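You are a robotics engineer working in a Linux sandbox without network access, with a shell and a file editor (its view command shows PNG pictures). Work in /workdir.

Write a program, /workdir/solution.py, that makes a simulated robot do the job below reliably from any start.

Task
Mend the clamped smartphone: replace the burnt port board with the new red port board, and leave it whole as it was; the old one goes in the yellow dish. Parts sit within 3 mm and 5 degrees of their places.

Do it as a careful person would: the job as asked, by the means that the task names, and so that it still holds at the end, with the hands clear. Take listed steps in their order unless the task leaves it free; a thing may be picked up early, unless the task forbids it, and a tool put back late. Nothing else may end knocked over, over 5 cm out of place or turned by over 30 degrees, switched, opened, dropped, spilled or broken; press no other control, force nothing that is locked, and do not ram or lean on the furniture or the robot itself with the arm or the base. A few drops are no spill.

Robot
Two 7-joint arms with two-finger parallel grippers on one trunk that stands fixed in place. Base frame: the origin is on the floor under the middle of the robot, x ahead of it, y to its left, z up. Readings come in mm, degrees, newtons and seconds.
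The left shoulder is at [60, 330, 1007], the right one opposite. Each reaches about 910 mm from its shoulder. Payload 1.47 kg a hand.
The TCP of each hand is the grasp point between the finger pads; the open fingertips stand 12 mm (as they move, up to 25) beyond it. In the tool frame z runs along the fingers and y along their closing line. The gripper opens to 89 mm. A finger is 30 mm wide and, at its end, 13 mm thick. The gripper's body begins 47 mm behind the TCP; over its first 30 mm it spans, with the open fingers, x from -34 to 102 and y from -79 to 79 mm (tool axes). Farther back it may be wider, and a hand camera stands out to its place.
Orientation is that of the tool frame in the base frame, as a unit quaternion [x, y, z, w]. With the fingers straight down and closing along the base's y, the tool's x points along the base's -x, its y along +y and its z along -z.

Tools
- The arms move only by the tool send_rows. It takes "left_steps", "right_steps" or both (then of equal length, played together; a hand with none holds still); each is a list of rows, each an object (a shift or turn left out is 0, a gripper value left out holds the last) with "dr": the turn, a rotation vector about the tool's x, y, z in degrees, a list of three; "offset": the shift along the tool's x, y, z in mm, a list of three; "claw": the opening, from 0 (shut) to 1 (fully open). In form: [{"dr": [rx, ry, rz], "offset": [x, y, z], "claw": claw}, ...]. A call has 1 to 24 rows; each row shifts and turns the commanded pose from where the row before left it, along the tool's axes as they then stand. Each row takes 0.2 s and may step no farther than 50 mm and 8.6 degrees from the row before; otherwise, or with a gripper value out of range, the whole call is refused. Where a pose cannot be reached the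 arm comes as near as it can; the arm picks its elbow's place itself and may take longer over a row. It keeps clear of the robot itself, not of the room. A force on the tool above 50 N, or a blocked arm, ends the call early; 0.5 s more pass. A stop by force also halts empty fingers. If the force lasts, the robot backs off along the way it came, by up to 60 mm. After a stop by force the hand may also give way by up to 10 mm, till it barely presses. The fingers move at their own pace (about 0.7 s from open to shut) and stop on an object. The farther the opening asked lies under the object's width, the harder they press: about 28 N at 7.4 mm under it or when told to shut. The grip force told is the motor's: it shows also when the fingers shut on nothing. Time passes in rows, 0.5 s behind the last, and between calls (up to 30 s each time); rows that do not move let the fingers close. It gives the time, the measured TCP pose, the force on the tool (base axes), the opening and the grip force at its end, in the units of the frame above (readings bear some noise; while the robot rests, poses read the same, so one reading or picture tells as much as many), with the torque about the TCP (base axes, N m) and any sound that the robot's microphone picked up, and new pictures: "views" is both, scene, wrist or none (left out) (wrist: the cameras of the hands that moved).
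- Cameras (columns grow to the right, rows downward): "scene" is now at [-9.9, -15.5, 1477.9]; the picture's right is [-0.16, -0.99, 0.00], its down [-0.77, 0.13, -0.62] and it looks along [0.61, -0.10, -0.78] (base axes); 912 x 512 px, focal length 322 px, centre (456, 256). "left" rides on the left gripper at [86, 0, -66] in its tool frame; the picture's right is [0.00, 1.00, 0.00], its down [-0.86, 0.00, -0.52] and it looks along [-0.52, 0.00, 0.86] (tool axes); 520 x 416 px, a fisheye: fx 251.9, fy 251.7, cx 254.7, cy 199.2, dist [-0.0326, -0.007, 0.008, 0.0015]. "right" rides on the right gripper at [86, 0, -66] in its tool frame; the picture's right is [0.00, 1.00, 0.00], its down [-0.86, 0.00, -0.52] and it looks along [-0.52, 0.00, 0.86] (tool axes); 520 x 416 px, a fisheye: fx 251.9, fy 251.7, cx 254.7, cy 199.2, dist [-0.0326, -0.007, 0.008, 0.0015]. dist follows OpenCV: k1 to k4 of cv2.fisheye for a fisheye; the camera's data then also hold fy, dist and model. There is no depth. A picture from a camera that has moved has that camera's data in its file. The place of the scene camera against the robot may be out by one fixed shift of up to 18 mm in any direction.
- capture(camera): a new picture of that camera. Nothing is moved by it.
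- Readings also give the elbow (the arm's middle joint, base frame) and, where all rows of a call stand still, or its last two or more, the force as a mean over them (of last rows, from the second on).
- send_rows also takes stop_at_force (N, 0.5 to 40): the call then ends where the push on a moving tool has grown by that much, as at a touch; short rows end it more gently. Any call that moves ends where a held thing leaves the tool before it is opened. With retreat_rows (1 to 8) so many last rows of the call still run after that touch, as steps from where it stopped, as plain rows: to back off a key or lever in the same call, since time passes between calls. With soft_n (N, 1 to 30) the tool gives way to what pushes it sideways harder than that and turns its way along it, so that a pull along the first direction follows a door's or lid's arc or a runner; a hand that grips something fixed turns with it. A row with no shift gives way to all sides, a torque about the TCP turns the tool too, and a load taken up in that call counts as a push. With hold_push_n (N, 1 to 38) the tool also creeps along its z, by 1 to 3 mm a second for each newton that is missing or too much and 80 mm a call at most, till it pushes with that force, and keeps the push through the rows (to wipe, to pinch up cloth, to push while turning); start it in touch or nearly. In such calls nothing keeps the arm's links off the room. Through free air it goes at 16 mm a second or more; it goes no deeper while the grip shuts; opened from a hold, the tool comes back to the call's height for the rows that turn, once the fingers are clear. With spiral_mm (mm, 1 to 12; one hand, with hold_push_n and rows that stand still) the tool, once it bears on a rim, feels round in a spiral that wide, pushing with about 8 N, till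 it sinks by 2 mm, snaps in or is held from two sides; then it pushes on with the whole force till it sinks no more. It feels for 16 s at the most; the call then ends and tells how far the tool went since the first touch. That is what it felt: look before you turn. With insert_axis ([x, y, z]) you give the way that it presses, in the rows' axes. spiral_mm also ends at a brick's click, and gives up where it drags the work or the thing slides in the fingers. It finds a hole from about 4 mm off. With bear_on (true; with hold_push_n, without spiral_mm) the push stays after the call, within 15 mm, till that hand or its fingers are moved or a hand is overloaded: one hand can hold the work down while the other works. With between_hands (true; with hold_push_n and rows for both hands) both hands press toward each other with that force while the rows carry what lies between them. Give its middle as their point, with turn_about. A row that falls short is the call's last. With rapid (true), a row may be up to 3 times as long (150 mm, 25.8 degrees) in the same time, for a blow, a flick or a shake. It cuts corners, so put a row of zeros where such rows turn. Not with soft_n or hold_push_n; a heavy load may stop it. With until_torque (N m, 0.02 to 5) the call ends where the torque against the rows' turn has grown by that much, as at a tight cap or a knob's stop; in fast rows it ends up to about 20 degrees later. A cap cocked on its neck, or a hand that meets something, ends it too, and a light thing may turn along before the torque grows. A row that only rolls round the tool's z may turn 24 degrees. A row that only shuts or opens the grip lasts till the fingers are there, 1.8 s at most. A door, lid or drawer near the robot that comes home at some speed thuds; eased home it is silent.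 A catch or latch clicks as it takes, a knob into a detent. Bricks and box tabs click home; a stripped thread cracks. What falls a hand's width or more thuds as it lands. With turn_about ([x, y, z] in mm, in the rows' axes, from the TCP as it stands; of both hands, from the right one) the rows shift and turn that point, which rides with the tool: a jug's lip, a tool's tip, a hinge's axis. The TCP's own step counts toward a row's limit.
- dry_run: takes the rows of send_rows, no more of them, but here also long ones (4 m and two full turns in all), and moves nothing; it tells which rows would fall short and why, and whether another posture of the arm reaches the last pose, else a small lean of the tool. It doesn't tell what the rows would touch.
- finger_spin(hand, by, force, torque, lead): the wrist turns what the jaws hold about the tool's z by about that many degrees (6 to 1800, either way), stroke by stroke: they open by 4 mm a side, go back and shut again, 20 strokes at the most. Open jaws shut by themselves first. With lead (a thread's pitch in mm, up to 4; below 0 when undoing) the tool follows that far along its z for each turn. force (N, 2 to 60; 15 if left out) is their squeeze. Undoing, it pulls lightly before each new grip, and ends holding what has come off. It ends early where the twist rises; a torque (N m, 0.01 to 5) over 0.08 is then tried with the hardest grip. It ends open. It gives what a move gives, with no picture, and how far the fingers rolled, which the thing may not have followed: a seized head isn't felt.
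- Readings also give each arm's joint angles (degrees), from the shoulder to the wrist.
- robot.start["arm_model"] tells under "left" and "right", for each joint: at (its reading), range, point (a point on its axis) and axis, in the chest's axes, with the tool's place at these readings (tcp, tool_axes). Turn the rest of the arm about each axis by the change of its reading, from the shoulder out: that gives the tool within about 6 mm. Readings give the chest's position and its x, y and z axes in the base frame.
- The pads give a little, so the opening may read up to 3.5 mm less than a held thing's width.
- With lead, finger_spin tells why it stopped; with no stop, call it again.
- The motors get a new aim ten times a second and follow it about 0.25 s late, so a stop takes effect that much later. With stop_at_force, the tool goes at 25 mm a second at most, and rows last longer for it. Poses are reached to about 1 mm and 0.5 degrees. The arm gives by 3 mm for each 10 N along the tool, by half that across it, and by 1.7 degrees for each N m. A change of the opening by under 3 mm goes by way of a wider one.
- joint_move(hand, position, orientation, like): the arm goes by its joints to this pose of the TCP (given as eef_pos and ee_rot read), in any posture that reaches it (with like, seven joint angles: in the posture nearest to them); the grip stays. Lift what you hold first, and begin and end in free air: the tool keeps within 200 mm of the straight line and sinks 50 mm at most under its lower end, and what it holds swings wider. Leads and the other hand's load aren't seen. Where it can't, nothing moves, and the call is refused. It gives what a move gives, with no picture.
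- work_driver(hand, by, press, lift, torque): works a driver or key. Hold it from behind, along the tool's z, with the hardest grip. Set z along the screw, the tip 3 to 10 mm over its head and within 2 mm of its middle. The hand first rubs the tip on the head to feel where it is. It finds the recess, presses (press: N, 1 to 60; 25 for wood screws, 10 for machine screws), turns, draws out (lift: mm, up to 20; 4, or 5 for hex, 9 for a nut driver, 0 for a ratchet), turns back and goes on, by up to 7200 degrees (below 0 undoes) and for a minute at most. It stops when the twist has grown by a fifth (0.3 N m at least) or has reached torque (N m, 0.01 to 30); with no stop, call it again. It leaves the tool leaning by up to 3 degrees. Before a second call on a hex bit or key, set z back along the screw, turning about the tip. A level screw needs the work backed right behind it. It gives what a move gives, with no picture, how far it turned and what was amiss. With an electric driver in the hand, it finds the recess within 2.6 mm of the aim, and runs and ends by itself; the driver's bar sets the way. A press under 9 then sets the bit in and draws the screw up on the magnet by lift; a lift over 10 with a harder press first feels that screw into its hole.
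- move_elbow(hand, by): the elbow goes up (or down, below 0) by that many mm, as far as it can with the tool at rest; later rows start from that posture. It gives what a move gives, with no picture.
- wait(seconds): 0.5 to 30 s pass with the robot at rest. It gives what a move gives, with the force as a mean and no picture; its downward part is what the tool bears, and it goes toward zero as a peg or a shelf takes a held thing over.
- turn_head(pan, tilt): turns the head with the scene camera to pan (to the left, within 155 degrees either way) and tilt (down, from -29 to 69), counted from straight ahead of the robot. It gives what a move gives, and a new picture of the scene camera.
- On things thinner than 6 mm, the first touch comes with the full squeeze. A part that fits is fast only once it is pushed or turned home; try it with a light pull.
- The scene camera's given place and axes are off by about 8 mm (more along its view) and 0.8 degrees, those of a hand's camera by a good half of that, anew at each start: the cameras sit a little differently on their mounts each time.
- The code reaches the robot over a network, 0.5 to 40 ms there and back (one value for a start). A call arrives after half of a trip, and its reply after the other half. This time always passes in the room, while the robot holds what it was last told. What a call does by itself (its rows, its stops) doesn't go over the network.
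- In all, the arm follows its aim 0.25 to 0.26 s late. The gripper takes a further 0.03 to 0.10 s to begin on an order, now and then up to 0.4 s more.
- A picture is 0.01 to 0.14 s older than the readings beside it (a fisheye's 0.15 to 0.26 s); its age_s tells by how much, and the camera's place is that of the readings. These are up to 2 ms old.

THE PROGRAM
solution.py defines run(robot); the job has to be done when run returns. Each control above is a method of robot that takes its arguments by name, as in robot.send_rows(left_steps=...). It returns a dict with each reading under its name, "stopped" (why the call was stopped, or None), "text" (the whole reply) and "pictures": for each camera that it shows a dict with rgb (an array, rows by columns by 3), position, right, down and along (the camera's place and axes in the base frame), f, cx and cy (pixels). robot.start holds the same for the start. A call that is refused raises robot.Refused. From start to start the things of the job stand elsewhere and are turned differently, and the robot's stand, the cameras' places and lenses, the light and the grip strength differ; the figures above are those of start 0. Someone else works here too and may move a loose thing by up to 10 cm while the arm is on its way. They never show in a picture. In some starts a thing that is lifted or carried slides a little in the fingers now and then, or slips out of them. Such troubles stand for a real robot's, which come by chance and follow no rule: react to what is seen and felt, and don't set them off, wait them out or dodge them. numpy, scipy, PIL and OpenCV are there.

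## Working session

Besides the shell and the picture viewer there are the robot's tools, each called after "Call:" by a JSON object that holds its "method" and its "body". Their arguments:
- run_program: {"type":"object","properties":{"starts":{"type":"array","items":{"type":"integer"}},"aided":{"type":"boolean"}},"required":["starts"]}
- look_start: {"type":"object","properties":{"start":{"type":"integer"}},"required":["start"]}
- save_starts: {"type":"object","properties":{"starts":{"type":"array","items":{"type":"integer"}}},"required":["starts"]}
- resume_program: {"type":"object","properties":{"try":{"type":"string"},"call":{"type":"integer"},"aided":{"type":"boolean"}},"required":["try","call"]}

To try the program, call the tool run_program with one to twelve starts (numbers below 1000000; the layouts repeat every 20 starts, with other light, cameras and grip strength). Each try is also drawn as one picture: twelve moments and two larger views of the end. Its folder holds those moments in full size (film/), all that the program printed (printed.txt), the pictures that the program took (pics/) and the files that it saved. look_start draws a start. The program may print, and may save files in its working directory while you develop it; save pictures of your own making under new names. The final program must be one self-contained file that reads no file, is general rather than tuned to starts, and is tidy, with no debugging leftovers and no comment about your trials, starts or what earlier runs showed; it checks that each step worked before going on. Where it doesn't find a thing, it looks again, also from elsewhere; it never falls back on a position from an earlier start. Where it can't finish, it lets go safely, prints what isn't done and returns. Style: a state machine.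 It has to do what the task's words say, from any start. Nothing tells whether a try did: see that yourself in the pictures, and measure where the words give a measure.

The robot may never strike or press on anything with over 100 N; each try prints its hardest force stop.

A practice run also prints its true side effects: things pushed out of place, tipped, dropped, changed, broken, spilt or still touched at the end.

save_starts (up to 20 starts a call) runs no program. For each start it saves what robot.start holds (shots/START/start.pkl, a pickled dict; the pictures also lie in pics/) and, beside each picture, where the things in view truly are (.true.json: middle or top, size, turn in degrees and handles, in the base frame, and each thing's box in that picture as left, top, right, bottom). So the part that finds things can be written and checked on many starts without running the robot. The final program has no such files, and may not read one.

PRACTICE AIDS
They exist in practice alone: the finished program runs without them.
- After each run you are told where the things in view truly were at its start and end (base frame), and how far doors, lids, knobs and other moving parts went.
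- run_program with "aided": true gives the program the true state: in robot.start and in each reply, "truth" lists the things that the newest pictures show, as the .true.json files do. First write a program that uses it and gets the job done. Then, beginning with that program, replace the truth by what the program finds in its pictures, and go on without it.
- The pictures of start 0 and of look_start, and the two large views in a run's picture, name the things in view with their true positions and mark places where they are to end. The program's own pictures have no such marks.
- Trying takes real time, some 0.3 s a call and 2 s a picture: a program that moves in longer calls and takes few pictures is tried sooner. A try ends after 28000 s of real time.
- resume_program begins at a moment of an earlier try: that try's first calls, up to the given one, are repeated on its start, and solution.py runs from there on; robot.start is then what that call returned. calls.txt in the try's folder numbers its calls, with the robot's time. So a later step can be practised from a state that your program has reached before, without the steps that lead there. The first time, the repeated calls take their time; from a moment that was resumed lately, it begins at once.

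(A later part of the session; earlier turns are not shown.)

Call:
{"method": "run_program", "body": {"starts": [1,17,18,9,4,12], "aided": true}}

```text
start 1: the program ran to its end; ended at 945 s after 700 calls; force stops 0; side effects: none; picture: runs/032_start1/film.png
truly, at the start (base frame, mm): red port board middle [711.0, 97.0, 794.0], turned -64.0 degrees; back shell middle [601.0, 149.0, 807.0], turned -45.0 degrees; yellow dish top [757.0, -28.0, 784.0], turned -45.0 degrees
truly, at the end (base frame, mm): back shell middle [601.0, 149.0, 807.0], turned -45.0 degrees; burnt port board middle [758.0, -27.0, 786.0], turned -25.0 degrees; yellow dish top [757.0, -28.0, 784.0], turned -45.0 degrees; board rest middle [711.0, 97.0, 786.0], turned -64.0 degrees; felt cleaning pad middle [693.0, 326.0, 788.0]; white parts tray middle [799.0, 234.0, 790.0], turned -45.0 degrees; yellow dish middle [757.0, -28.0, 791.0], turned -45.0 degrees; tweezer leg middle [862.0, 177.0, 784.0], turned to -0.0 degrees (shut 0.0, open 4.0); precision screwdriver middle [937.0, 153.0, 788.0], turned 39.0 degrees; charging board middle [951.0, 48.0, 788.0], turned -37.0 degrees; red scrap tray middle [905.0, 368.0, 800.0], turned -45.0 degrees; fitted battery middle [983.0, 90.0, 788.0], turned -37.0 degrees
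truly, parts that move: tweezer leg turns from 0 (shut) to 4 (open) degrees: -0 at the start, -0 to -0 on the way, -0 at the end; left brown drawer slides from 0 (shut) to 340 (open) mm: 0 at the start, 0 to 0 on the way, 0 at the end
    fit inspect AERIAL 2 4 (-0.1,41.1,23.1;0.2) s0.97 v1.00 pic 118
[867]    fit inspect AERIAL 2 3 (-0.1,41.0,23.4;0.2) s0.97 v1.00 pic 118
[867] FIND aerial frame -> PRESS (-0.1,41.0,23.4;0.2) snap open 1 q [39. 34.]
[871]    feel press 3.0 True tips [ 0.47 41.37 28.89] part  w 0.2
[872] PRESS aerial frame -> NEXT (-0.1,41.0,23.4;0.2) snap open 1 
[876]    fit inspect SHELL 1 4 (-212.6,30.6,-0.6;0.4) s0.98 v0.89 pic 119
[878]    fit inspect SHELL 2 4 (-212.5,30.5,-0.4;0.5) s0.92 v0.95 pic 120
[878]    fit inspect SHELL 2 3 (-212.5,30.2,0.0;0.5) s0.92 v0.95 pic 120
[878] FIND back shell -> GRIP (-212.5,30.2,0.0;0.5)  open 1 q [39.  0.]
[882]    fit grip SHELL 1 3 (-212.7,30.1,0.0;0.5) s0.90 v1.00 pic 121
[885]    feel lower_beside 2.5 False tips [-212.41   30.49    2.48] part  w 66.6
[894]    close 50.0 w 60.2 gf 26.0 tip 2.05 fz 2.6
[896] GRIP back shell -> INSERT (-212.7,30.1,0.0;0.5)  open 1 
[898]    INJECT drop at (-178.6,18.5,36.6;33.2 t0.3)
The back shell left the fingers.
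[904]    fit inspect SHELL 1 4 (-193.0,17.4,5.9;3.0) s0.15 v0.87 pic 122
[904]    candidates ['(-178.5,19.0,-0.6;33.6)'] pic 122
[908]    fit inspect SHELL 2 4 (-178.7,18.7,-0.2;33.3) s0.91 v0.96 pic 123
[908]    fit inspect SHELL 2 3 (-178.6,18.5,0.0;33.3) s0.89 v0.96 pic 123
[908] FIND back shell -> GRIP (-178.6,18.5,0.0;33.3)  open 1 q [40.  4.]
[912]    fit grip SHELL 1 3 (-178.3,18.6,0.0;33.4) s0.92 v1.00 pic 124
[915]    feel lower_beside 2.5 False tips [-178.23   17.98    3.18] part  w 66.6
[916]    close 50.0 w 60.2 gf 25.9 tip 1.75 fz -0.3
[918] GRIP back shell -> INSERT (-178.3,18.6,0.0;33.4)  open 1 
[926]    fit measure_hold SHELL 1 3 (-0.4,-0.5,39.2;0.3 t0.3) s0.85 v0.94 pic 125
[926]    fit measure_hold SHELL 1 4 (-0.4,-0.8,39.6;0.3 t0.3) s0.90 v0.94 pic 125
[926]    hold change [-0.25 -0.41  0.   -0.    0.    0.06] True
[930]     heard: snap
[930]    feel insert 2.0 True tips [ 0.06 -0.4  24.05] part (-0.0,-0.3,22.3;0.3) w 60.2
[932] INSERT back shell -> FIND (-0.0,-0.3,22.3;0.3) snap open 0 
[935]    fit inspect SHELL 1 4 (-0.1,-0.2,22.5;0.2) s0.98 v0.87 pic 126
[937]    fit inspect SHELL 2 4 (-0.2,-0.4,22.8;0.2) s0.96 v0.94 pic 127
[937]    fit inspect SHELL 2 3 (-0.2,-0.2,22.6;0.2) s0.96 v0.94 pic 127
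[937] FIND back shell -> PRESS (-0.2,-0.2,22.6;0.2) snap open 0 q [30. 27.]
[942]    feel press 3.0 True tips [-0.37 -0.11 30.6 ] part  w 0.0
[942] PRESS back shell -> NEXT (-0.2,-0.2,22.6;0.2) snap open 0 
The phone is mended and the burnt board lies in the dish.

start 17: the program ran to its end; ended at 972 s after 696 calls; force stops 0; side effects: none; picture: runs/032_start17/film.png
truly, at the start (base frame, mm): red port board middle [511.0, -30.0, 794.0], turned -40.0 degrees; back shell middle [460.0, 78.0, 807.0], turned -45.0 degrees; yellow dish top [615.0, -99.0, 784.0], turned -45.0 degrees; felt cleaning pad middle [552.0, 255.0, 788.0]; board rest middle [511.0, -30.0, 786.0], turned -40.0 degrees; white parts tray middle [658.0, 163.0, 790.0], turned -45.0 degrees; yellow dish middle [615.0, -99.0, 791.0], turned -45.0 degrees; steel tweezers middle [733.0, 116.0, 784.0], turned 50.0 degrees; tweezer leg middle [720.0, 106.0, 784.0], turned to -0.0 degrees (shut 0.0, open 4.0)
truly, at the end (base frame, mm): back shell middle [460.0, 78.0, 807.0], turned -45.0 degrees; burnt port board middle [613.0, -99.0, 786.0], turned -37.0 degrees; yellow dish top [616.0, -99.0, 784.0], turned -45.0 degrees; board rest middle [511.0, -30.0, 786.0], turned -40.0 degrees; yellow dish middle [616.0, -99.0, 791.0], turned -45.0 degrees; white parts tray middle [658.0, 163.0, 790.0], turned -45.0 degrees; felt cleaning pad middle [552.0, 255.0, 788.0]; precision screwdriver middle [796.0, 82.0, 788.0], turned 39.0 degrees; charging board middle [810.0, -23.0, 788.0], turned -37.0 degrees; fitted battery middle [842.0, 19.0, 788.0], turned -37.0 degrees; open phone middle [849.0, 28.0, 787.0], turned -37.0 degrees; red scrap tray middle [764.0, 297.0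, 800.0], turned -45.0 degrees; rubber work mat middle [887.0, -4.0, 781.0], turned -45.0 degrees
truly, parts that move: tweezer leg turns from 0 (shut) to 4 (open) degrees: -0 at the start, -0 to -0 on the way, -0 at the end; left brown drawer slides from 0 (shut) to 340 (open) mm: 0 at the start, 0 to 0 on the way, 0 at the end
85]    fit inspect AERIAL 2 3 (0.1,41.1,23.4;-0.1) s0.96 v1.00 pic 115
[885] FIND aerial frame -> PRESS (0.1,41.1,23.4;-0.1) snap open 1 q [49. 13.]
[889]    feel press 3.0 True tips [ 0.7 40.9 29. ] part  w 0.0
[890] PRESS aerial frame -> NEXT (0.1,41.1,23.4;-0.1) snap open 1 
[894]    fit inspect SHELL 1 4 (-211.6,27.8,-0.6;-0.0) s0.91 v0.85 pic 116
[896]    fit inspect SHELL 2 4 (-211.6,27.9,-0.6;0.0) s0.92 v0.93 pic 117
[896]    fit inspect SHELL 2 3 (-211.6,27.5,0.0;0.0) s0.86 v0.92 pic 117
[896] FIND back shell -> GRIP (-211.6,27.5,0.0;0.0)  open 1 q [ 36. -27.]
[900]    fit grip SHELL 1 3 (-211.9,26.9,0.0;-0.0) s0.93 v1.00 pic 118
[903]    feel lower_beside 2.5 False tips [-211.5    27.61    3.66] part  w 66.9
[913]    close 50.0 w 60.0 gf 25.4 tip 1.9 fz 0.7
[914] GRIP back shell -> INSERT (-211.9,26.9,0.0;-0.0)  open 1 
[916]    INJECT drop at (-175.2,15.7,36.8;36.7 t0.2)
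The back shell left the fingers.
[923]    fit inspect SHELL 1 4 (-190.6,18.3,-0.1;0.3) s0.10 v0.85 pic 119
[923]    candidates ['(-174.8,16.7,-0.5;36.2)'] pic 119
[926]    fit inspect SHELL 2 4 (-174.8,16.5,-0.1;35.9) s0.84 v0.94 pic 120
[926]    fit inspect SHELL 2 3 (-174.8,16.4,0.0;35.9) s0.85 v0.94 pic 120
[926] FIND back shell -> GRIP (-174.8,16.4,0.0;35.9)  open 1 q [ 41. -20.]
[932]    fit grip SHELL 1 3 (-174.8,16.6,0.0;36.1) s0.88 v1.00 pic 121
[935]    feel lower_beside 2.5 False tips [-174.93   16.72    2.93] part  w 66.8
[938]    close 50.0 w 60.0 gf 24.2 tip 1.7 fz 0.7
[940] GRIP back shell -> INSERT (-174.8,16.6,0.0;36.1)  open 1 
[948]    fit measure_hold SHELL 1 3 (-0.5,0.9,40.4;0.3 t0.2) s0.79 v0.96 pic 122
[948]    fit measure_hold SHELL 1 4 (-0.4,-0.4,41.1;0.2 t0.2) s0.89 v0.95 pic 122
[948]    hold change [-0.09  0.85  0.    0.   -0.    0.22] True
[952]     heard: snap
[952]    feel insert 2.0 True tips [ 0.25  0.64 24.2 ] part (0.1,1.0,22.5;-0.0 t0.1) w 60.0
[954] INSERT back shell -> FIND (0.1,1.0,22.5;-0.0 t0.1) snap open 0 
[960]    unfold [57.2, 19.1, -29.7, 91.2, 9.8, 72.5, -108.9]
[962]    fit inspect SHELL 1 4 (0.0,-0.0,22.9;-0.4) s0.93 v0.84 pic 123
[965]    fit inspect SHELL 2 4 (0.0,-0.1,22.9;-0.4) s0.89 v0.92 pic 124
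[965]    fit inspect SHELL 2 3 (-0.0,0.1,22.6;-0.4) s0.90 v0.92 pic 124
[965] FIND back shell -> PRESS (-0.0,0.1,22.6;-0.4) snap open 0 q [61. 12.]
[968]    feel press 3.0 True tips [-0.36  1.33 30.6 ] part  w 0.0
[969] PRESS back shell -> NEXT (-0.0,0.1,22.6;-0.4) snap open 0 
The phone is mended and the burnt board lies in the dish.

start 18: the program ran to its end; ended at 1136 s after 878 calls; force stops 0; side effects: none; picture: runs/032_start18/film.png
truly, at the start (base frame, mm): red port board middle [640.0, 3.0, 794.0], turned -41.0 degrees; back shell middle [566.0, 113.0, 807.0], turned -45.0 degrees; yellow dish top [721.0, -63.0, 784.0], turned -45.0 degrees; felt cleaning pad middle [657.0, 290.0, 788.0]; board rest middle [640.0, 3.0, 786.0], turned -41.0 degrees
truly, at the end (base frame, mm): red port board middle [528.0, 62.0, 806.0], turned -40.0 degrees; speaker module middle [437.0, 140.0, 782.0], turned -45.0 degrees; pouch battery middle [478.0, 182.0, 783.0], turned -45.0 degrees; aerial frame middle [531.0, 233.0, 783.0], turned -45.0 degrees; back shell middle [438.0, 284.0, 784.0], turned -45.0 degrees; burnt port board middle [721.0, -65.0, 786.0], turned -29.0 degrees; yellow dish top [721.0, -63.0, 784.0], turned -45.0 degrees; board rest middle [640.0, 3.0, 786.0], turned -41.0 degrees; felt cleaning pad middle [657.0, 290.0, 788.0]; white parts tray middle [764.0, 198.0, 790.0], turned -45.0 degrees; yellow dish middle [721.0, -63.0, 791.0], turned -45.0 degrees; tweezer leg middle [826.0, 142.0, 784.0], turned to -0.0 degrees (shut 0.0, open 4.0); charging board middle [916.0, 12.0, 788.0], turned -37.0 degrees; red scrap tray middle [870.0, 333.0, 800.0], turned -45.0 degrees; fitted battery middle [948.0, 55.0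, 788.0], turned -37.0 degrees; open phone middle [955.0, 64.0, 787.0], turned -37.0 degrees
truly, parts that move: tweezer leg turns from 0 (shut) to 4 (open) degrees: -0 at the start, -0 to -0 on the way, -0 at the end; left brown drawer slides from 0 (shut) to 340 (open) mm: 0 at the start, 0 to 0 on the way, 0 at the end
9 3
[1094]    feel insert 2.0 True tips [ -1.25 -49.01  28.96] part (-0.5,-48.6,27.9;0.1 t0.1) w 52.7
[1095]       TRUE red port board [  9. -60.  26.] 8 10
[1096]       TRUE red port board [ 10. -60.  27.] 7 1
[1096]    feel insert 2.0 True tips [ -0.61 -48.94  28.96] part (0.1,-48.6,27.9;0.1 t0.1) w 52.7
[1097]       TRUE red port board [ 10. -60.  26.] 7 12
[1098]       TRUE red port board [ 10. -60.  28.] 7 6
[1098]    feel insert 2.0 True tips [  0.17 -49.29  28.86] part (0.9,-48.9,27.8;0.2 t0.1) w 52.7
[1099]       TRUE red port board [  9. -61.  26.] 7 11
[1100]    fit measure_hold SPEAKER 1 3 (0.0,-48.7,35.3;0.1 t0.1) s0.97 v0.99 pic 128
[1100]    fit measure_hold SPEAKER 1 4 (-0.0,-48.5,35.0;0.1 t0.1) s0.97 v0.99 pic 128
[1100]    hold change [-0.06 -0.23 -0.   -0.    0.   -0.05] True
[1103]       TRUE red port board [  9. -61.  27.] 6 4
[1103]    feel insert 2.0 True tips [ -0.42 -48.48  27.36] part (0.3,-48.4,26.3;0.1 t0.2) w 52.7
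[1104]       TRUE red port board [  9. -61.  26.] 6 11
[1105]       TRUE red port board [ 10. -62.  27.] 6 8
[1105]    feel insert 2.0 True tips [ -0.56 -48.2   27.46] part (0.1,-48.1,26.4;-0.4 t0.2) w 52.7
[1106]       TRUE red port board [ 10. -62.  26.] 6 11
[1108]       TRUE red port board [  9. -62.  27.] 7 8
[1108]    feel insert 2.0 True tips [ -0.2  -48.97  27.26] part (0.5,-48.8,26.2;-0.0 t0.4) w 52.7
[1111]    feel insert 2.0 True tips [ -0.63 -49.12  26.96] part (0.1,-49.0,25.9;-0.0 t0.2) w 52.7
[1113]    fit measure_hold SPEAKER 1 3 (-0.6,-49.0,34.9;0.2 t0.1) s0.97 v0.99 pic 129
[1113]    fit measure_hold SPEAKER 1 4 (-0.6,-48.9,34.8;0.2 t0.1) s0.96 v0.99 pic 129
[1113]    hold change [ 0.17  0.33 -0.   -0.   -0.    0.23] True
[1116]    feel insert 2.0 True tips [ -0.28 -48.34  27.06] part (0.6,-47.9,26.0;0.4 t0.2) w 52.7
[1118]    feel insert 2.0 True tips [ -0.24 -48.11  27.46] part (0.6,-47.6,26.4;-0.0 t0.2) w 52.7
[1121]    feel insert 2.0 True tips [ -1.13 -49.67  27.06] part (-0.3,-49.2,26.0;-0.0 t0.4) w 52.7
[1124]    feel insert 2.0 True tips [ -0.32 -49.74  27.06] part (0.5,-49.3,26.0;-0.0 t0.3) w 52.7
[1125] INSERT speaker -> PARK (-109.5,-72.0,0.0;-0.3)  open 5 
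[1132]    feel park 2.0 True tips [-110.49  -72.35    0.96] part (-109.6,-71.9,-0.1;-0.0 t0.2) w 52.7
[1133] PARK speaker -> FIND (-109.6,-71.9,-0.1;-0.0 t0.2)  open 5 
Giving up: too many tries with the speaker
Not done: insert the speaker.
Not done: insert the battery.
Not done: insert the aerial frame.
Not done: insert the back shell.

start 9: the program ran to its end; ended at 983 s after 698 calls; force stops 0; side effects: none; picture: runs/032_start9/film.png
truly, at the start (base frame, mm): red port board middle [647.0, 14.0, 794.0], turned -23.0 degrees; back shell middle [530.0, 78.0, 807.0], turned -45.0 degrees; yellow dish top [686.0, -99.0, 784.0], turned -45.0 degrees; felt cleaning pad middle [622.0, 255.0, 788.0]; board rest middle [647.0, 14.0, 786.0], turned -23.0 degrees; yellow dish middle [686.0, -99.0, 791.0], turned -45.0 degrees
truly, at the end (base frame, mm): back shell middle [530.0, 78.0, 807.0], turned -45.0 degrees; burnt port board middle [687.0, -98.0, 786.0], turned -33.0 degrees; yellow dish top [686.0, -99.0, 784.0], turned -45.0 degrees; board rest middle [647.0, 14.0, 786.0], turned -23.0 degrees; felt cleaning pad middle [622.0, 255.0, 788.0]; white parts tray middle [728.0, 163.0, 790.0], turned -45.0 degrees; yellow dish middle [686.0, -99.0, 791.0], turned -45.0 degrees; precision screwdriver middle [867.0, 82.0, 788.0], turned 39.0 degrees; charging board middle [880.0, -23.0, 788.0], turned -37.0 degrees; fitted battery middle [912.0, 19.0, 788.0], turned -37.0 degrees; red scrap tray middle [834.0, 297.0, 800.0], turned -45.0 degrees; open phone middle [919.0, 29.0, 787.0], turned -37.0 degrees
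truly, parts that move: tweezer leg turns from 0 (shut) to 4 (open) degrees: -0 at the start, -0 to -0 on the way, -0 at the end; left brown drawer slides from 0 (shut) to 340 (open) mm: 0 at the start, 0 to 0 on the way, 0 at the end
s0.62 v0.95 pic 124
[911]    fit measure_hold SHELL 1 4 (1.5,-2.4,39.1;-0.6 t0.3) s0.66 v0.95 pic 124
[911]    hold change [ 1.91 -2.82 -0.   -0.    0.    0.11] True
[913]    feel insert 2.0 True tips [-1.05  2.22 31.87] part (0.1,0.4,30.4;-0.2 t0.3) w 59.8
[916]    feel insert 2.0 True tips [-1.37  0.3  31.07] part (-0.2,-1.5,29.6;-0.2 t0.3) w 59.8
[919]    feel insert 2.0 True tips [-0.97  2.44 32.17] part (0.2,0.6,30.7;-0.2 t0.1) w 59.8
[921]    feel insert 2.0 True tips [-1.83  1.73 31.87] part (-0.7,-0.1,30.4;-0.2 t0.2) w 59.8
[924]    fit measure_hold SHELL 1 3 (0.2,-0.4,39.6;-0.3 t0.3) s0.64 v0.95 pic 125
[924]    fit measure_hold SHELL 1 4 (-0.4,2.8,37.4;-0.3 t0.3) s0.90 v0.93 pic 125
[924]    hold change [-0.09 -0.5   0.   -0.   -0.   -0.16] False
[924] INSERT back shell -> PARK (-156.3,10.5,0.0;52.8)  open 1 
[934]    feel park 2.0 True tips [-213.83   32.28    3.87] part (-212.7,30.0,2.4;0.2 t0.3) w 59.8
[936] PARK back shell -> FIND (-212.7,30.0,2.4;0.2 t0.3)  open 1 
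[939]    fit inspect SHELL 1 4 (-213.3,34.8,-1.4;0.4) s0.92 v0.87 pic 126
[941]    fit inspect SHELL 2 4 (-213.0,34.1,-0.1;0.5) s0.95 v0.94 pic 127
[941]    fit inspect SHELL 2 3 (-213.0,34.0,0.0;0.5) s0.97 v0.94 pic 127
[941] FIND back shell -> GRIP (-213.0,34.0,0.0;0.5)  open 1 q [ 29. -11.]
[944]    fit grip SHELL 1 3 (-213.3,33.8,0.0;0.5) s0.96 v1.00 pic 128
[948]    feel lower_beside 2.5 False tips [-213.59   33.58    3.13] part  w 66.8
[949]    close 50.0 w 60.0 gf 26.5 tip 1.5 fz -0.7
[950] GRIP back shell -> INSERT (-213.3,33.8,0.0;0.5)  open 1 
[959]    fit measure_hold SHELL 1 3 (0.8,0.3,39.8;0.0 t0.2) s0.75 v0.95 pic 129
[959]    fit measure_hold SHELL 1 4 (0.8,-0.2,40.3;-0.0 t0.2) s0.89 v0.95 pic 129
[959]    hold change [ 0.46  0.18  0.    0.   -0.   -0.05] True
[964]     heard: snap
[964]    feel insert 2.0 True tips [-0.68 -0.48 24.2 ] part (0.0,-0.1,22.7;-0.1) w 60.0
[965] INSERT back shell -> FIND (0.0,-0.1,22.7;-0.1) snap open 0 
[970]    unfold [55.9, 19.4, -33.1, 91.7, 11.1, 72.2, -114.1]
[973]    fit inspect SHELL 1 4 (-0.4,0.3,22.0;-0.1) s0.85 v0.85 pic 130
[975]    fit inspect SHELL 2 4 (-0.1,-0.2,22.8;0.0) s0.88 v0.92 pic 131
[975]    fit inspect SHELL 2 3 (-0.1,-0.1,22.6;0.0) s0.86 v0.92 pic 131
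[975] FIND back shell -> PRESS (-0.1,-0.1,22.6;0.0) snap open 0 q [56. 23.]
[980]    feel press 3.0 True tips [-0.84  0.47 31.  ] part  w 0.0
[980] PRESS back shell -> NEXT (-0.1,-0.1,22.6;0.0) snap open 0 
The phone is mended and the burnt board lies in the dish.

start 4: the program ran to its end; ended at 202 s after 133 calls; force stops 0; side effects: none; picture: runs/032_start4/film.png
truly, at the start (base frame, mm): red port board middle [648.0, 29.0, 794.0], turned -36.0 degrees; back shell middle [601.0, 149.0, 807.0], turned -45.0 degrees; yellow dish top [757.0, -28.0, 784.0], turned -45.0 degrees; board rest middle [648.0, 29.0, 786.0], turned -36.0 degrees
truly, at the end (base frame, mm): red port board middle [648.0, 29.0, 794.0], turned -36.0 degrees; speaker module middle [567.0, 114.0, 806.0], turned -45.0 degrees; pouch battery middle [596.0, 144.0, 806.0], turned -45.0 degrees; aerial frame middle [586.0, 290.0, 783.0], turned -45.0 degrees; back shell middle [479.0, 303.0, 784.0], turned -33.0 degrees; yellow dish top [757.0, -28.0, 784.0], turned -45.0 degrees; board rest middle [648.0, 29.0, 786.0], turned -36.0 degrees; felt cleaning pad middle [693.0, 326.0, 788.0]; white parts tray middle [799.0, 234.0, 790.0], turned -45.0 degrees; yellow dish middle [757.0, -28.0, 791.0], turned -45.0 degrees; steel tweezers middle [874.0, 187.0, 784.0], turned 50.0 degrees; tweezer leg middle [862.0, 177.0, 784.0], turned to -0.0 degrees (shut 0.0, open 4.0); precision screwdriver middle [937.0, 153.0, 788.0], turned 39.0 degrees; charging board middle [951.0, 48.0, 788.0], turned -37.0 degrees; red scrap tray middle [905.0, 368.0, 800.0], turned -45.0 degrees; fitted battery middle [983.0, 90.0, 788.0], turned -37.0 degrees
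truly, parts that move: tweezer leg turns from 0 (shut) to 4 (open) degrees: -0 at the start, -0 to -0 on the way, -0 at the end
ct AERIAL 1 4 (-19.6,40.8,15.8;2.3) s0.24 v1.00 pic 24
[146]    candidates ['(-46.8,36.9,12.4;35.9 t27.4)', '(-49.2,46.8,1.6;-53.6 t22.6)'] pic 24
[150]    fit inspect AERIAL 2 4 (-46.7,36.8,12.7;36.0 t27.4) s0.97 v1.00 pic 25
[150] FIND aerial frame -> RESCUE (-46.7,36.9,12.7;35.9 t27.7) pop open 2 q [51. 30.]
[150]    plan merit 0.80 w 35.0 tips [-62.64  25.7    7.76] head 34 lean 4
[161]    feel rescue 1.5 True tips [-63.23  25.96   7.9 ] part  w 41.1
[163]    close 22.500000000000018 w 34.5 gf 28.2 tip -4.4 fz 4.7
[166]       TRUE aerial frame [-47.  37.  52.] 37 27
[166]    feel rescue 20.0 False tips [-62.81  25.83  43.21] part (-47.3,37.1,47.6;35.9 t27.6) w 34.5
[166] RESCUE aerial frame -> PARK (-46.7,36.9,12.7;35.9 t27.7) pop open 2 
[168]       TRUE aerial frame [-47.  36.  54.] 1 25
[168]       TRUE aerial frame [-85.  36.  53.] 1 25
[170]       TRUE aerial frame [-110.   90.   32.] 1 26
[173]       TRUE aerial frame [-109.   90.   15.] 1 26
[173]    feel park 2.0 True tips [-128.96   89.97    6.76] part (-109.8,90.4,-1.1;-0.2 t0.3) w 34.5
[174]       TRUE aerial frame [-110.   90.    3.] 0 0
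[174] PARK aerial frame -> FIND (-109.8,90.4,-1.1;-0.2 t0.3) pop open 2 
[179]    fit inspect AERIAL 1 4 (-109.6,89.7,-0.8;0.3) s0.99 v1.00 pic 26
[182]    fit inspect AERIAL 2 4 (-109.7,89.7,-0.2;0.3) s0.97 v1.00 pic 27
[182]    fit inspect AERIAL 2 3 (-109.7,89.6,0.0;0.3) s0.97 v1.00 pic 27
[182] FIND aerial frame -> NEXT (-109.7,89.6,0.0;0.3) pop open 2 q [43. 26.]
[184]    fit inspect BATTERY 1 4 (-0.1,-7.1,23.5;0.1) s1.00 v0.83 pic 28
[186]    fit inspect BATTERY 2 4 (-0.1,-7.1,23.6;0.1) s0.98 v0.92 pic 29
[186]    fit inspect BATTERY 2 3 (-0.1,-7.1,23.4;0.1) s0.96 v0.92 pic 29
[186] FIND battery -> GRIP (-0.1,-7.1,23.4;0.1)  open 2 q [51. 32.]
[188]    fit grip BATTERY 1 3 (-0.1,-7.6,23.4;0.0) s0.96 v1.00 pic 30
[191]    feel lower_beside 2.5 False tips [ 0.63 -7.03 25.56] part  w 52.7
[196]    close 36.0 w 46.1 gf 26.4 tip 2.49 fz 0.4
[197]     heard: pop
[197] GRIP battery -> PARK (-0.1,-7.6,23.4;0.0) pop open 3 
Giving up: there is no room to lay down the battery
[198]     heard: snap
[198]    feel retire 2.0 True tips [ 0.27 -7.81 25.89] part (-0.0,-7.6,23.4;0.0) w 46.1
[199]     heard: pop
Not done: park the battery.
Not done: park the speaker.
Not done: discard the burnt port board.
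Not done: insert the red port board.
Not done: insert the speaker.
Not done: insert the battery.
Not done: insert the aerial frame.
Not done: insert the back shell.

start 12: the program ran to its end; ended at 1110 s after 818 calls; force stops 0; side effects: none; picture: runs/032_start12/film.png
truly, at the start (base frame, mm): red port board middle [604.0, -25.0, 794.0], turned -47.0 degrees; back shell middle [530.0, 78.0, 807.0], turned -45.0 degrees; yellow dish top [686.0, -99.0, 784.0], turned -45.0 degrees; board rest middle [604.0, -25.0, 786.0], turned -47.0 degrees; felt cleaning pad middle [622.0, 255.0, 788.0]; yellow dish middle [686.0, -99.0, 791.0], turned -45.0 degrees; white parts tray middle [728.0, 163.0, 790.0], turned -45.0 degrees
truly, at the end (base frame, mm): back shell middle [530.0, 78.0, 807.0], turned -45.0 degrees; burnt port board middle [687.0, -101.0, 786.0], turned -32.0 degrees; yellow dish top [686.0, -99.0, 784.0], turned -45.0 degrees; board rest middle [604.0, -25.0, 786.0], turned -47.0 degrees; felt cleaning pad middle [622.0, 255.0, 788.0]; white parts tray middle [728.0, 163.0, 790.0], turned -45.0 degrees; yellow dish middle [686.0, -99.0, 791.0], turned -45.0 degrees; tweezer leg middle [791.0, 106.0, 784.0], turned to -0.0 degrees (shut 0.0, open 4.0); precision screwdriver middle [867.0, 82.0, 788.0], turned 39.0 degrees; charging board middle [880.0, -23.0, 788.0], turned -37.0 degrees; fitted battery middle [912.0, 19.0, 788.0], turned -37.0 degrees; red scrap tray middle [834.0, 297.0, 800.0], turned -45.0 degrees; open phone middle [919.0, 29.0, 787.0], turned -37.0 degrees
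truly, parts that move: tweezer leg turns from 0 (shut) to 4 (open) degrees: -0 at the start, -0 to -0 on the way, -0 at the end; left brown drawer slides from 0 (shut) to 340 (open) mm: 0 at the start, 0 to 0 on the way, 0 at the end
    4.49] part (-210.7,30.5,2.9;0.2 t0.2) w 59.9
[1029] PARK back shell -> FIND (-210.7,30.5,2.9;0.2 t0.2)  open 1 
[1031]    fit inspect SHELL 1 4 (-211.3,36.3,-1.7;0.1) s0.93 v0.90 pic 140
[1033]    fit inspect SHELL 2 4 (-211.1,35.7,-0.7;0.3) s0.90 v0.95 pic 141
[1033]    fit inspect SHELL 2 3 (-211.1,35.2,0.0;0.3) s0.93 v0.95 pic 141
[1033] FIND back shell -> GRIP (-211.1,35.2,0.0;0.3)  open 1 q [ 50. -13.]
[1037]    fit grip SHELL 1 3 (-211.3,35.2,0.0;0.2) s0.92 v1.00 pic 142
[1041]    feel lower_beside 2.5 False tips [-211.02   35.43    3.94] part  w 66.8
[1047]    close 50.0 w 60.2 gf 26.6 tip 1.75 fz 0.4
[1049] GRIP back shell -> INSERT (-211.3,35.2,0.0;0.2)  open 1 
[1056]    STOP stopped in row 5 (left hand): the held thing left the tool; the commanded pose is now the measured one f [1.9 0.7 1. ] w 50.1
The back shell left the fingers.
[1061]    fit inspect SHELL 1 4 (-105.7,17.3,0.0;0.2) s0.00 v0.00 pic 143
[1061]    candidates [] pic 143
[1066]    candidates ['(0.2,-4.6,28.5;72.7 t1.5)'] pic 144
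[1072]    fit inspect SHELL 1 4 (-0.3,-4.6,29.3;72.9 t1.5) s0.78 v0.98 pic 145
[1075]    fit inspect SHELL 2 4 (-0.3,-4.7,29.4;72.8 t1.5) s0.73 v0.88 pic 146
[1075]    fit inspect SHELL 2 3 (-0.2,-4.8,29.4;72.4) s0.91 v0.88 pic 146
[1075] FIND back shell -> GRIP (-0.2,-4.8,29.4;72.4)  open 1 q [41. 21.]
[1079]    fit grip SHELL 1 3 (0.0,-4.6,29.4;72.5) s0.96 v1.00 pic 147
[1083]    feel lower_beside 2.5 False tips [ 0.08 -4.96 32.62] part  w 66.3
[1084]    close 50.0 w 60.0 gf 26.4 tip 1.68 fz -0.8
[1085] GRIP back shell -> INSERT (0.0,-4.6,29.4;72.5)  open 1 
[1089]    fit measure_hold SHELL 1 3 (-0.4,2.5,39.6;-0.2 t0.2) s0.89 v0.94 pic 148
[1089]    fit measure_hold SHELL 1 4 (-0.4,2.5,39.7;-0.2 t0.2) s0.90 v0.94 pic 148
[1089]    hold change [-0.29  2.37  0.    0.   -0.   -0.26] True
[1093]     heard: snap
[1093]    feel insert 2.0 True tips [-0.42 -1.07 24.01] part (-0.3,1.4,22.3;-0.2 t0.5) w 60.0
[1095] INSERT back shell -> FIND (-0.3,1.4,22.3;-0.2 t0.5) snap open 0 
[1098]    fit inspect SHELL 1 4 (0.1,0.6,21.2;-0.2) s0.80 v0.86 pic 149
[1100]    fit inspect SHELL 2 4 (-0.2,-0.3,22.7;-0.6) s0.80 v0.93 pic 150
[1100]    fit inspect SHELL 2 3 (-0.2,-0.2,22.6;-0.6) s0.81 v0.93 pic 150
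[1100] FIND back shell -> PRESS (-0.2,-0.2,22.6;-0.6) snap open 0 q [39. 21.]
[1106]    feel press 3.0 True tips [-0.18 -0.02 30.51] part  w 0.0
[1107] PRESS back shell -> NEXT (-0.2,-0.2,22.6;-0.6) snap open 0 
The phone is mended and the burnt board lies in the dish.
```

```bash
cd /workdir; ls; wc -l src/*.py; cat dev/mk.sh; ls runs | tail -20
```

```text
__pycache__
dev
pics
runs
shots
solution.py
src
src_ctx3
src_ctx4
start0
   89 src/10_head.py
  136 src/20_shapes.py
  166 src/30_vision.py
  109 src/35_spot.py
  151 src/50_hand.py
  219 src/52_bench.py
  189 src/55_scout.py
  362 src/60_job.py
 1421 total
#!/bin/bash
cd /workdir; cat src/[1-6]*.py "$@" > solution.py; python3 -m py_compile solution.py
028_start4
029_start1
029_start17
029_start18
029_start5
029_start7
029_start9
030_start1
030_start17
030_start18
030_start5
030_start7
030_start9
031_start5
032_start1
032_start12
032_start17
032_start18
032_start4
032_start9
```

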